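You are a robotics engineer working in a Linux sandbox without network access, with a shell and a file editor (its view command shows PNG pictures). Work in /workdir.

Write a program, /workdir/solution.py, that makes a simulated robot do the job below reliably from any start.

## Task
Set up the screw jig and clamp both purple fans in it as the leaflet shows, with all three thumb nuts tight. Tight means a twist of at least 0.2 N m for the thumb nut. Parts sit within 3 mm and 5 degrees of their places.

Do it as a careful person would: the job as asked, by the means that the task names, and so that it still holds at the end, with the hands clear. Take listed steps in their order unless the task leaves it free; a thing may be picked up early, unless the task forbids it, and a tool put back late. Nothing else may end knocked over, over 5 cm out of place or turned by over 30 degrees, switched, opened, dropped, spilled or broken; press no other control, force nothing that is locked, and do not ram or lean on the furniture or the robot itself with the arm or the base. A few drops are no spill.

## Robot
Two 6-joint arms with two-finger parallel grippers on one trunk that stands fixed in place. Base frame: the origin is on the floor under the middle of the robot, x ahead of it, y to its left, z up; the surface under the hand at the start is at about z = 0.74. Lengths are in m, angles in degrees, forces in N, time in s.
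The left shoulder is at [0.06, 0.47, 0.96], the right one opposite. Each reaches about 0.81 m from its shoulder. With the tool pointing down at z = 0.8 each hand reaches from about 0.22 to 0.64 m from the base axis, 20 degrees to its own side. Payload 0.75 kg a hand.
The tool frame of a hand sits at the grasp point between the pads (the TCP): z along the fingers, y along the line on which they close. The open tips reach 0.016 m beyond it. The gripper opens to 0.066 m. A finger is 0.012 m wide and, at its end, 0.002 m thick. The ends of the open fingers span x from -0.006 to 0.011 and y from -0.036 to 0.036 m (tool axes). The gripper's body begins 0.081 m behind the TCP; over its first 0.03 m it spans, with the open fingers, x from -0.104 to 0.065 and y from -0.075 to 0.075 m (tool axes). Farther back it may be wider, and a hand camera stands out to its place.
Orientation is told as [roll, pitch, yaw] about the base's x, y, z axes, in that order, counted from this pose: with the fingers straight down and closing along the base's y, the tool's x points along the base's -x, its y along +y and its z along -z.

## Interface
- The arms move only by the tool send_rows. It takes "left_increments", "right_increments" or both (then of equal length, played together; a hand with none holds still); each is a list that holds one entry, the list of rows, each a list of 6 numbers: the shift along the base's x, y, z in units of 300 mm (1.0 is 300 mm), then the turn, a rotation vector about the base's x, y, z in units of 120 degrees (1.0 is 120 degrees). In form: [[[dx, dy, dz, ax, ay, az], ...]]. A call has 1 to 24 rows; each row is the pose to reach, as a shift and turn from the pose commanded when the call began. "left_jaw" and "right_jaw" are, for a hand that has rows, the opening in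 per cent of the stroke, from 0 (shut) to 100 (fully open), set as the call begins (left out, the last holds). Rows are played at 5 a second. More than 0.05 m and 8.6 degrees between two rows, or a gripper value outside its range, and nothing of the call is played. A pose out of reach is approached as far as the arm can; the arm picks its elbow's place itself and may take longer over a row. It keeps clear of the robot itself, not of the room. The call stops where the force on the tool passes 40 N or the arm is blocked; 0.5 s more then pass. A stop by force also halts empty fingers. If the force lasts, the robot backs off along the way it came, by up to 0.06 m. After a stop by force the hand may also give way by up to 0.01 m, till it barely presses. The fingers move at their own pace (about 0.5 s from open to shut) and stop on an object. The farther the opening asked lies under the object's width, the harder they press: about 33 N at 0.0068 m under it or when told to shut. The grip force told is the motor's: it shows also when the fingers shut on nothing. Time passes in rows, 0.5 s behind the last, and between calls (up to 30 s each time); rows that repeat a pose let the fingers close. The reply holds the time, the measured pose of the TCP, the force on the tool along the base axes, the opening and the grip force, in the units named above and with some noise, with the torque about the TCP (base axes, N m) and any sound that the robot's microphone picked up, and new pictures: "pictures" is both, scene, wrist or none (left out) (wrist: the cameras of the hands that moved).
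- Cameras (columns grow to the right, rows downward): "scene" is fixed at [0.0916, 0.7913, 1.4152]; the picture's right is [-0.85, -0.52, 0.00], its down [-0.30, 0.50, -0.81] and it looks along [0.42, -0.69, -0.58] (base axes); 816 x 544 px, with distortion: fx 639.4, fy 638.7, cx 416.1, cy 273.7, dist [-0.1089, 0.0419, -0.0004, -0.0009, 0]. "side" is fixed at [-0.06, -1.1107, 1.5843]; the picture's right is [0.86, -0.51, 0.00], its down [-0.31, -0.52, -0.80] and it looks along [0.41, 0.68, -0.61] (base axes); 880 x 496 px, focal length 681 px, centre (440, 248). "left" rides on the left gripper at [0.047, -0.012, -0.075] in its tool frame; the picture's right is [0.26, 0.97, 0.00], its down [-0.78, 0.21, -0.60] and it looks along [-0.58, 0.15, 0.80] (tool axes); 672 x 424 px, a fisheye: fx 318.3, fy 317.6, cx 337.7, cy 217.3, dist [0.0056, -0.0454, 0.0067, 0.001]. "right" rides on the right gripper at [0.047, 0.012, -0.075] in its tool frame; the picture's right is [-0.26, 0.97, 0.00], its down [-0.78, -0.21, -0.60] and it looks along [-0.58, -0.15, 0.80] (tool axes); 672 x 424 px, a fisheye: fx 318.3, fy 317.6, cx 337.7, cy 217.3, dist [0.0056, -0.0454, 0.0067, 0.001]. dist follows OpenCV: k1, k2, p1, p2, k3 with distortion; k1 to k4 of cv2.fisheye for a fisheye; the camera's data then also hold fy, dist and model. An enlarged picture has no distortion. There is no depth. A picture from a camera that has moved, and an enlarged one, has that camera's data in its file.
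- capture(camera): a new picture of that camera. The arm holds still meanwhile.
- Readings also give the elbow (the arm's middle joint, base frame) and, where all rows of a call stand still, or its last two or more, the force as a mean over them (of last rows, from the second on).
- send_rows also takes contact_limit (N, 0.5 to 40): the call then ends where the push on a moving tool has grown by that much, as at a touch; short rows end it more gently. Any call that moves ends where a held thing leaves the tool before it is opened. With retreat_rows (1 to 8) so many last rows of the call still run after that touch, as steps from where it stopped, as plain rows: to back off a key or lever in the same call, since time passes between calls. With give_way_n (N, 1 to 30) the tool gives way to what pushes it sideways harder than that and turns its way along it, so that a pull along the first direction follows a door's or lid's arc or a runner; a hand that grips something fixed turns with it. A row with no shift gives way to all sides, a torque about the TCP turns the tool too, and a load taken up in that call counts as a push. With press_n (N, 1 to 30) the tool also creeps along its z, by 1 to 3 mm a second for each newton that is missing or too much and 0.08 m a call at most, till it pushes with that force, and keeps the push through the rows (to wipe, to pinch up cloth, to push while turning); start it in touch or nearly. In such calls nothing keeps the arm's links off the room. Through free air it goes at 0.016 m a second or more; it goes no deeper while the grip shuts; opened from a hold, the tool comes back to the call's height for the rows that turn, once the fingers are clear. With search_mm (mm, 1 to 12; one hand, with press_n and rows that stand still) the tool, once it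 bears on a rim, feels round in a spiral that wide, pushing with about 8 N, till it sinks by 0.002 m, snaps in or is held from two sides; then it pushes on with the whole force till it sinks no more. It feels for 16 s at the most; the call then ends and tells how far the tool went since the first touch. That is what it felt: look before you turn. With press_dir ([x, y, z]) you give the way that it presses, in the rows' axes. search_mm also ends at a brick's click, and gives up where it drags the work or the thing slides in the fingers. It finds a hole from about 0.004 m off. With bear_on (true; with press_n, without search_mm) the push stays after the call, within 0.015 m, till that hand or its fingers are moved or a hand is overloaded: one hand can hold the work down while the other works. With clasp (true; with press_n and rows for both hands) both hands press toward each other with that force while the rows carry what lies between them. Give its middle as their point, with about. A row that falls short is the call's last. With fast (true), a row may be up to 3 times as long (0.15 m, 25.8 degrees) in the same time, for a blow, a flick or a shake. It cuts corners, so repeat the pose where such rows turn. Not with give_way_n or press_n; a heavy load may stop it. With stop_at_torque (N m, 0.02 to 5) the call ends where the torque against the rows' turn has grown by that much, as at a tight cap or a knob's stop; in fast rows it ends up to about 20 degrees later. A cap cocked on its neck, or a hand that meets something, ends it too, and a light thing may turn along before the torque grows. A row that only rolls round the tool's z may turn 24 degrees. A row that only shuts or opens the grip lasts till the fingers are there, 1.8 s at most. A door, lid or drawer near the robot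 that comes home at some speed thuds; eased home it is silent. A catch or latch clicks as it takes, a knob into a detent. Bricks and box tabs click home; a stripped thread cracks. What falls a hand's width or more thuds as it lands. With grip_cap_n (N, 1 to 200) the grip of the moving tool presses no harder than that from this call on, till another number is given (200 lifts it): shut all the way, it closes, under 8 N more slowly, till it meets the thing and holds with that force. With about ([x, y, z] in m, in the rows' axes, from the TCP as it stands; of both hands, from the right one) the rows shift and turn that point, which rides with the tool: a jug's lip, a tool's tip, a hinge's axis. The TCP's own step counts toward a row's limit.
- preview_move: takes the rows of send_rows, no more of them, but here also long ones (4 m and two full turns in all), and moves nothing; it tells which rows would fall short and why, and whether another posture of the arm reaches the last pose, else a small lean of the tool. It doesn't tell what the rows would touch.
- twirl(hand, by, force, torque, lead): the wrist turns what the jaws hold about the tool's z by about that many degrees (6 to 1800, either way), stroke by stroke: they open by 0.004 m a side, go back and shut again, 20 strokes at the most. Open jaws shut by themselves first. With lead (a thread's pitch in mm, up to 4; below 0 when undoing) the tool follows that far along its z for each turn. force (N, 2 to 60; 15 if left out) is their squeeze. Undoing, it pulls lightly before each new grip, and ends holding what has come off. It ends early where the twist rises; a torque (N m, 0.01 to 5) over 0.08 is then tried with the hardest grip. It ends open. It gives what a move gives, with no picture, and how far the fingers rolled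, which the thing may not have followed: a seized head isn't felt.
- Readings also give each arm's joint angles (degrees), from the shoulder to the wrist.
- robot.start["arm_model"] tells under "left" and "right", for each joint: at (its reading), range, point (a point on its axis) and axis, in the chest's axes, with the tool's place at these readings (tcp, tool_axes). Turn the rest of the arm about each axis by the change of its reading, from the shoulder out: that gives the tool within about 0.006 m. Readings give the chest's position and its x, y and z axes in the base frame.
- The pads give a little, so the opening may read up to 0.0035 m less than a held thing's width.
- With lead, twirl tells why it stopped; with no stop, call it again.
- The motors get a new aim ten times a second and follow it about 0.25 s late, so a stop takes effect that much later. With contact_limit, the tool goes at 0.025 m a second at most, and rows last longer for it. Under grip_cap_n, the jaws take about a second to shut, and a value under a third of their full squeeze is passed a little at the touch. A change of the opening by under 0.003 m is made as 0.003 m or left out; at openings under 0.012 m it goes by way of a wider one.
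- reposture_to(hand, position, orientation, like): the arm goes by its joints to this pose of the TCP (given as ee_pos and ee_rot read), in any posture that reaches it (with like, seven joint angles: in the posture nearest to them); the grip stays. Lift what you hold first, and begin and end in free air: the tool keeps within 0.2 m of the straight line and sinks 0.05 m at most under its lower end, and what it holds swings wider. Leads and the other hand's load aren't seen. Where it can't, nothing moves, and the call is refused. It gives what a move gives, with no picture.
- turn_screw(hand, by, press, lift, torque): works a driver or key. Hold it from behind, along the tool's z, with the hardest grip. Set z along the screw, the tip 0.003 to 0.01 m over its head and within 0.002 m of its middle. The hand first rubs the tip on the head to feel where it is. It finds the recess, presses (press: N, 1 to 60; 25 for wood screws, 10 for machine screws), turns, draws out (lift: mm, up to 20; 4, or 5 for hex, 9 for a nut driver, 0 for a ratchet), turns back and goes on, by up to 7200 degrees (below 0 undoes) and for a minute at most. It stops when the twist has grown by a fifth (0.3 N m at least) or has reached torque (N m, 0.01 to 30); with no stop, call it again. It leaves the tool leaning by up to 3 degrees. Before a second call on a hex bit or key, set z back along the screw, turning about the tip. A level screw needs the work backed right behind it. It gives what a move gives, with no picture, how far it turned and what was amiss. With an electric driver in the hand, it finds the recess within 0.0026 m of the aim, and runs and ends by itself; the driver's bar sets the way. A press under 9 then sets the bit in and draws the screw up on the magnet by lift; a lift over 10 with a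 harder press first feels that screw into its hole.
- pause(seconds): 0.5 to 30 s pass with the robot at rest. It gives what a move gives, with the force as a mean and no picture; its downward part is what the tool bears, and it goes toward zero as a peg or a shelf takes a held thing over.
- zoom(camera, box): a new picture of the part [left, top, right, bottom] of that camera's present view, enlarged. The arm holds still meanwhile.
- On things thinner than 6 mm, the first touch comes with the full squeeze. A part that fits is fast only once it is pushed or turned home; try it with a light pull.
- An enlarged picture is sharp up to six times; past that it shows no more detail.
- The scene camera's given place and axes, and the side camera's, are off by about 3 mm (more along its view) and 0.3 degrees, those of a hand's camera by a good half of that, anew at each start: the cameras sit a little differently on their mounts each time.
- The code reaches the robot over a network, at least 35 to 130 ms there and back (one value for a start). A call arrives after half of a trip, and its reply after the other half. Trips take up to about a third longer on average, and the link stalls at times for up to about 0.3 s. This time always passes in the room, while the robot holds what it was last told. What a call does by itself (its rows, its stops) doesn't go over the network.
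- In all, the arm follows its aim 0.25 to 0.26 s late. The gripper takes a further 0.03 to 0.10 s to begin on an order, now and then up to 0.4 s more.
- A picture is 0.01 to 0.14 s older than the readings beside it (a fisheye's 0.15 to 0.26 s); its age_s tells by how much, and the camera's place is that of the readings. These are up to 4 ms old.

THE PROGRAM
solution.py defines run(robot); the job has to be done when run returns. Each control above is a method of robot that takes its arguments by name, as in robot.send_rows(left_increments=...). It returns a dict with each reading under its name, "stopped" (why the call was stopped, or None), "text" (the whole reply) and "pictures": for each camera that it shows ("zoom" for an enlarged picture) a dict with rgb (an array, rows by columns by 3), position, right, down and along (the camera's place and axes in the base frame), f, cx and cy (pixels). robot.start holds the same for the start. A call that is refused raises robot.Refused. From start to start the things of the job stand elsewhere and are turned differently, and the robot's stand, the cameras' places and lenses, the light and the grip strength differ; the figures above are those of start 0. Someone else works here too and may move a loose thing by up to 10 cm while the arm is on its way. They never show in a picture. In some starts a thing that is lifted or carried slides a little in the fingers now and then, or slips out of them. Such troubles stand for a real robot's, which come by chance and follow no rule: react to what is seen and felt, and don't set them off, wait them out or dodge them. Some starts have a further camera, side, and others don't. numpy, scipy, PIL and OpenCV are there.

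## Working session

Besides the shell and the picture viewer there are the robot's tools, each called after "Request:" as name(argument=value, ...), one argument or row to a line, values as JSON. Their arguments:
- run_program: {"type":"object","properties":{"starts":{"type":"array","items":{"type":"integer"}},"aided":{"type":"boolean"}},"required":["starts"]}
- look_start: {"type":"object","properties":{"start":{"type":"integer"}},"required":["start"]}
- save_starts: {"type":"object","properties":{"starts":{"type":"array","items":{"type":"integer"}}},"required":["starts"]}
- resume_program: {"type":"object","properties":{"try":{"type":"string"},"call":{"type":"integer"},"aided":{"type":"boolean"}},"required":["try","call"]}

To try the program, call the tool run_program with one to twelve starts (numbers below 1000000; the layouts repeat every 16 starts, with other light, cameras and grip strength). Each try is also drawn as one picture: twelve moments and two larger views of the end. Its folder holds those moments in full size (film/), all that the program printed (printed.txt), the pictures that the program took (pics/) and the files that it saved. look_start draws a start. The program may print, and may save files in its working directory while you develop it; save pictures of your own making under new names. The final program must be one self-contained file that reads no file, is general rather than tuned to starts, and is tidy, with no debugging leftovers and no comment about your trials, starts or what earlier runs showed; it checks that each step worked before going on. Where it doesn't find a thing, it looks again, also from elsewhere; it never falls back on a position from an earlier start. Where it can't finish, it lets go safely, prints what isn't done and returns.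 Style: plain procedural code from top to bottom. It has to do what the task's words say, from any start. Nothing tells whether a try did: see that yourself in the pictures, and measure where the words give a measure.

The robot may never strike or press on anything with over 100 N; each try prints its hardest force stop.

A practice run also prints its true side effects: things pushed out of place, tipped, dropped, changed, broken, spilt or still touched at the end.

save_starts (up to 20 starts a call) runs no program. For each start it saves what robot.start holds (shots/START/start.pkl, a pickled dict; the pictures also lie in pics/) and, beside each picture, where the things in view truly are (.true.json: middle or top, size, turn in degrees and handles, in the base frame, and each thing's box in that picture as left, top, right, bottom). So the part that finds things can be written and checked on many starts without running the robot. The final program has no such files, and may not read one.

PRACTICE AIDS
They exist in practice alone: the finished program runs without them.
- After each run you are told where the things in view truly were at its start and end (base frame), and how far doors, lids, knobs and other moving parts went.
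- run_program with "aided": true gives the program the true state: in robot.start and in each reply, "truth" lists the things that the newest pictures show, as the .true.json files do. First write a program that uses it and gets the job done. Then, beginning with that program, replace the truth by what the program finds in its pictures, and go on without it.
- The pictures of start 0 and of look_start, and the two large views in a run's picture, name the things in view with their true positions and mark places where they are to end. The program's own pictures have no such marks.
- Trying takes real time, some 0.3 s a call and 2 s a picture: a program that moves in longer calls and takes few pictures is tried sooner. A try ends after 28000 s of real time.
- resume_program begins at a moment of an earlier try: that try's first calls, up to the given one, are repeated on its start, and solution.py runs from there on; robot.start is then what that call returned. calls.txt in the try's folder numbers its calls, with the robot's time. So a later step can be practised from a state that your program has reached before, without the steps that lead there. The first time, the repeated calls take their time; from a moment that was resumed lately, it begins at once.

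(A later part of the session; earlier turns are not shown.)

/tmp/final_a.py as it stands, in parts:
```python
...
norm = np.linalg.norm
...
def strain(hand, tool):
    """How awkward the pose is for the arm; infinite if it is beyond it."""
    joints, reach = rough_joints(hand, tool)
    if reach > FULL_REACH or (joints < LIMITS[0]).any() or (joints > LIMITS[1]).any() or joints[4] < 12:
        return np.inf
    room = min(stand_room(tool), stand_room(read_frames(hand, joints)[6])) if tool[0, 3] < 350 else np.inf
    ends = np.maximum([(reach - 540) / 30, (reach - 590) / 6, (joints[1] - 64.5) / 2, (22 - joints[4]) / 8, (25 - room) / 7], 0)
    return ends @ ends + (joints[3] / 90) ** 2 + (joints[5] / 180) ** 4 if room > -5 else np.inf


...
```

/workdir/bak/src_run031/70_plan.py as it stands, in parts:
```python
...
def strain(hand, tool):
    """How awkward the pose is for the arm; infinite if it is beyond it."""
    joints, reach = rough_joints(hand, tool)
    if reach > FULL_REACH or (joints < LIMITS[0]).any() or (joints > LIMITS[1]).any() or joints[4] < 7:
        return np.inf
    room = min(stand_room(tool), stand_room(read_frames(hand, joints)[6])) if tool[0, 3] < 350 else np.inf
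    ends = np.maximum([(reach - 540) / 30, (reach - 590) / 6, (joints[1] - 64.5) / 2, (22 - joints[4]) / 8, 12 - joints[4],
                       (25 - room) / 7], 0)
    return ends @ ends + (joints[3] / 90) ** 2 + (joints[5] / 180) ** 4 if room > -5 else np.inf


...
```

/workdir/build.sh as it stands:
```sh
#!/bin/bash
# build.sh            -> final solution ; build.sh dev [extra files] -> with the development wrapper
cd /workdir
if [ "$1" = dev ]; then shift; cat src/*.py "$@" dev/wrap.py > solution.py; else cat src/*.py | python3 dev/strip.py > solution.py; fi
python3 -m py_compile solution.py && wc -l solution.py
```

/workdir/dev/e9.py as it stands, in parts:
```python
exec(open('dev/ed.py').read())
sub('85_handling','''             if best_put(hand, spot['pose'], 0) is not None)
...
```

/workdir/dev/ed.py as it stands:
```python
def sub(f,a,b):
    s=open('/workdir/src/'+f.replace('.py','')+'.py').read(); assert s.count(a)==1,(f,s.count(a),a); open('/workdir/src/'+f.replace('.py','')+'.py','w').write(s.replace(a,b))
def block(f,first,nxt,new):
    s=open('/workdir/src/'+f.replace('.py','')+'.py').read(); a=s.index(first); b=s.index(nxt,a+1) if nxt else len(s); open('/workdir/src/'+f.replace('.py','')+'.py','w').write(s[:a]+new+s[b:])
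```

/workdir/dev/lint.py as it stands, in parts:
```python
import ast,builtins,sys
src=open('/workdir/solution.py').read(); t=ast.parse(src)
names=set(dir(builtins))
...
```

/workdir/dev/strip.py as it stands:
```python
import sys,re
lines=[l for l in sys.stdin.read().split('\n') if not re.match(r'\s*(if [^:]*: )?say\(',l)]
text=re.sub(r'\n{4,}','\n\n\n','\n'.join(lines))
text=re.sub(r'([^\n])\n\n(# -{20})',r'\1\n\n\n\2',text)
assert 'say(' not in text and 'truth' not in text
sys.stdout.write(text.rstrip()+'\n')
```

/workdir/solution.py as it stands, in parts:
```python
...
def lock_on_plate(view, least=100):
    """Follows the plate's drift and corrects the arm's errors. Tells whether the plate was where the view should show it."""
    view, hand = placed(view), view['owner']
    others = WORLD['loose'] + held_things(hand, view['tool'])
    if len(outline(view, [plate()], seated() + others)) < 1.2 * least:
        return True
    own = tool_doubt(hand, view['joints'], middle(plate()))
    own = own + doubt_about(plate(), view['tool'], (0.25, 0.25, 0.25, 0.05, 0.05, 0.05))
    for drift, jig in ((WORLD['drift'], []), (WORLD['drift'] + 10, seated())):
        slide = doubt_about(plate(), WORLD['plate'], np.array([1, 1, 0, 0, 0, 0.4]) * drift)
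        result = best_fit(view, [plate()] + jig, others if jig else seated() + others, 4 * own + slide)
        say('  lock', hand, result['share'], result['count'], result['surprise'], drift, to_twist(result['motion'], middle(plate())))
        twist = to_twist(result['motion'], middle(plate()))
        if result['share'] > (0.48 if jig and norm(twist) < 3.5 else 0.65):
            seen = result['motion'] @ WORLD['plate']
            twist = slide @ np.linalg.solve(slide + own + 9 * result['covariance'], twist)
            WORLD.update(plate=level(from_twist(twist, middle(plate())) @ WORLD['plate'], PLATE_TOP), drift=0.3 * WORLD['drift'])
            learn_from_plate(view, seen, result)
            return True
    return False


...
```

```bash
cd /workdir && ./build.sh && cmp solution.py /tmp/final_a.py && echo same-as-replayed; cat /tmp/replay.txt; python3 dev/lint.py
grep -n 'say(\|truth\|pickle\|open(\|import \|print(' solution.py | cut -c1-140; grep -n -i '#.*\(trial\|start \|run [0-9]\|layout\|debug\|todo\)' solution.py; grep -n "surprise" solution.py | cut -c1-150; awk 'length>150' solution.py | wc -l
python3 dev/sum.py 032 brief | cut -c1-300; grep -c 'FAILED\|STOPPED\|NOTE' runs/032_*/log.txt
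echo; for k in 59 62 67 68 70 71 72; do echo $k $(grep -c FAILED runs/031_start$k/log.txt); done | tr '\n' ';'; grep -h 'FAILED' runs/029_*/log.txt runs/030_*/log.txt | cut -c1-50 | tr '\n' ';'
```

```text
2196 solution.py
same-as-replayed
031_start70 differs at 722: right_increments by 0.0365205 (before 0) (87 s)
031_start72 differs at 71: left_increments by 9 (before 8.20386e-05) (31 s)
031_start59 differs at 146: left_increments by 9 (before 0.000935718) (42 s)
unused []
7:import itertools
9:import cv2
10:import numpy as np
11:from scipy import ndimage
12:from scipy.spatial import ConvexHull
13:from scipy.spatial.transform import Rotation
2196:    print('Not done: ' + undone if undone else 'Done: both fans are clamped in the jig and all three thumb nuts are tight.')
472:    result = {'motion': np.eye(4), 'share': 0.0, 'lenient share': 0.0, 'count': 0, 'ends': 0.0, 'surprise': 0.0}
491:            'count': agree.sum(), 'ends': (agree[across].sum() + 1) / (across.sum() + 1), 'surprise': norm(guess),
0
032_start65 [204 346] real 846.7 cpu 51.87 MB 210 | 203:tailR30[Error dev stop]
032_start84 [186 345] real 852.53 cpu 47.6 MB 208 | 126:pinL0w8[held0.84/3mm/8d, nothome, held0.69/4mm/4d, held0.85/6mm/7d, nothome] 169:saddR40w2[Error dev stop]
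032_start88 [205 333] real 837.36 cpu 51.3 MB 205 | 179:tailR40w4[held0.85/6mm/2d, nothome, Error dev stop]
runs/032_start65/log.txt:0
runs/032_start84/log.txt:0
runs/032_start88/log.txt:0

59 1;62 1;67 0;68 5;70 0;71 0;72 0;[292 482] FAILED while holding 35.4;[457 754] FAILED while holding 13.6;[537 885] FAILED while holding 13.6;[125 224] FAILED while holding 10.6;[522 820] FAILED while holding 41.4;[306 555] FAILED while holding 35.3;
```

View /workdir/runs/032_start65/film.png

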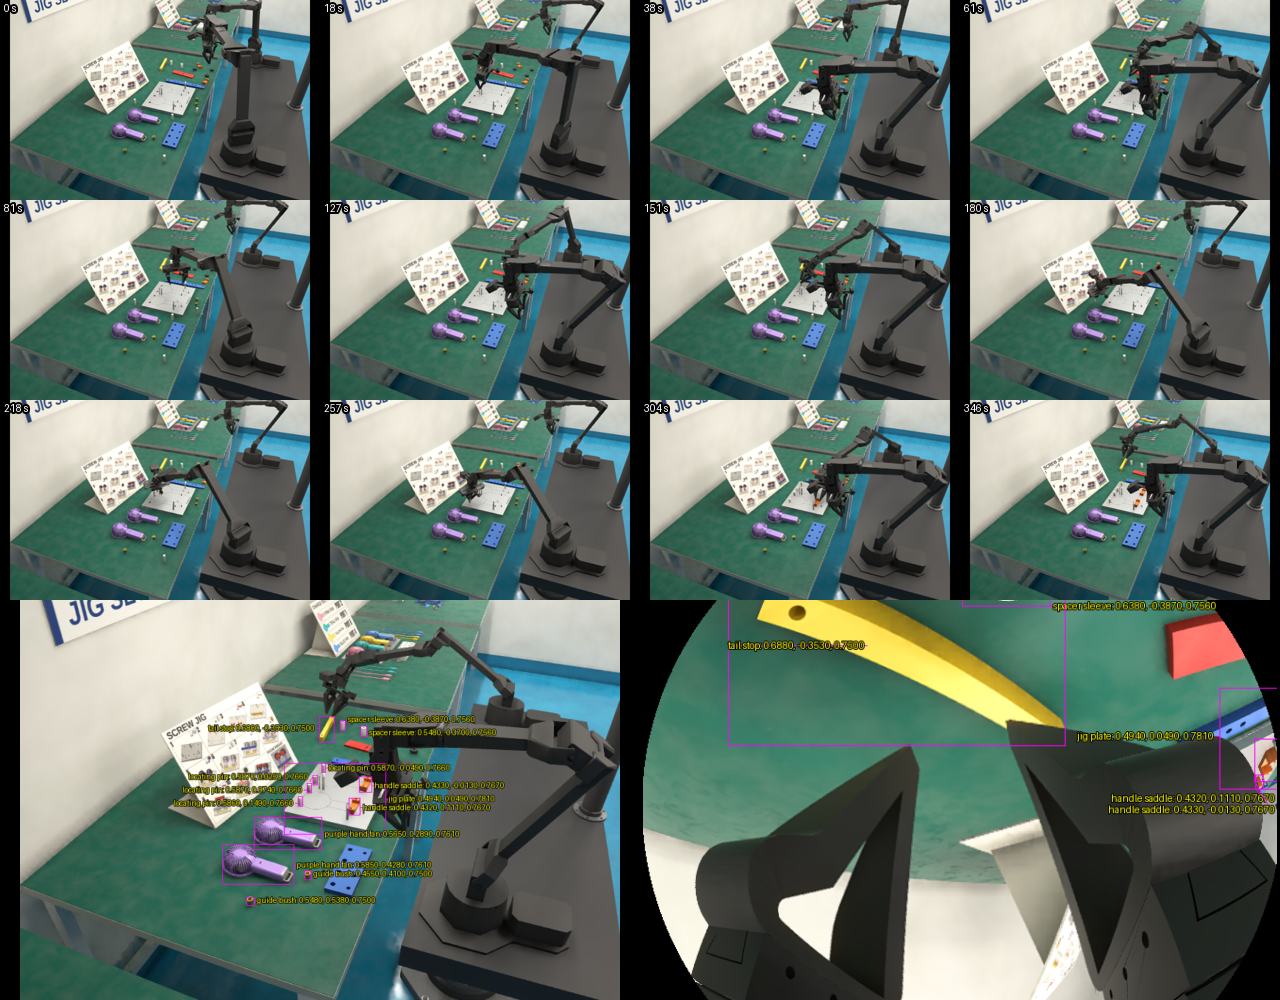

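```bash
cd /workdir && python3 - <<'E'
exec(open('dev/ed.py').read())
sub('30_vision',", 'ends': 0.0, 'surprise': 0.0}",", 'ends': 0.0}")
sub('30_vision'," 'surprise': norm(guess),\n","\n")
sub('60_scene"'[:-1],"result['count'], result['surprise'], drift","result['count'], drift")
E
./build.sh && python3 dev/lint.py && diff /tmp/final_a.py solution.py
python3 - <<'E'
s=open('/workdir/solution.py').read()
assert s.count("or joints[4] < 12:")==1
open('/tmp/final_7.py','w').write(s.replace("or joints[4] < 12:","or joints[4] < 7:").replace("(22 - joints[4]) / 8, (25","(22 - joints[4]) / 8, 12 - joints[4], (25"))
E
export OMP_NUM_THREADS=1
(timeout 190 python3 dev/replay.py /tmp/final_7.py 5000 031_start70) &
(timeout 70 python3 dev/replay.py /workdir/solution.py 5000 032_start65; timeout 120 python3 dev/replay.py /tmp/final_7.py 400 031_start72 031_start59); wait
grep -n 'JOB' runs/031_start70/log.txt; grep '^\[72[0-2] ' runs/031_start70/log.txt | cut -c1-120
```

```text
2196 solution.py
unused []
472c472
<     result = {'motion': np.eye(4), 'share': 0.0, 'lenient share': 0.0, 'count': 0, 'ends': 0.0, 'surprise': 0.0}
---
>     result = {'motion': np.eye(4), 'share': 0.0, 'lenient share': 0.0, 'count': 0, 'ends': 0.0}
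491c491
<             'count': agree.sum(), 'ends': (agree[across].sum() + 1) / (across.sum() + 1), 'surprise': norm(guess),
---
>             'count': agree.sum(), 'ends': (agree[across].sum() + 1) / (across.sum() + 1),
032_start65 recording ends at 205 (38 s)
Done: both fans are clamped in the jig and all three thumb nuts are tight.
031_start70 returned after 1078
031_start72 same up to 400, worst 0 (69 s)
031_start59 differs at 79: left_increments by 9 (before 6.04765e-05) (42 s)
833:[1077 1875] JOB None
[720 1216] MARK tighten
[720 1216]   arc right 15 50.0
[720 1216]   way left [0.0]
[721 1220]   way right [0.0]
```

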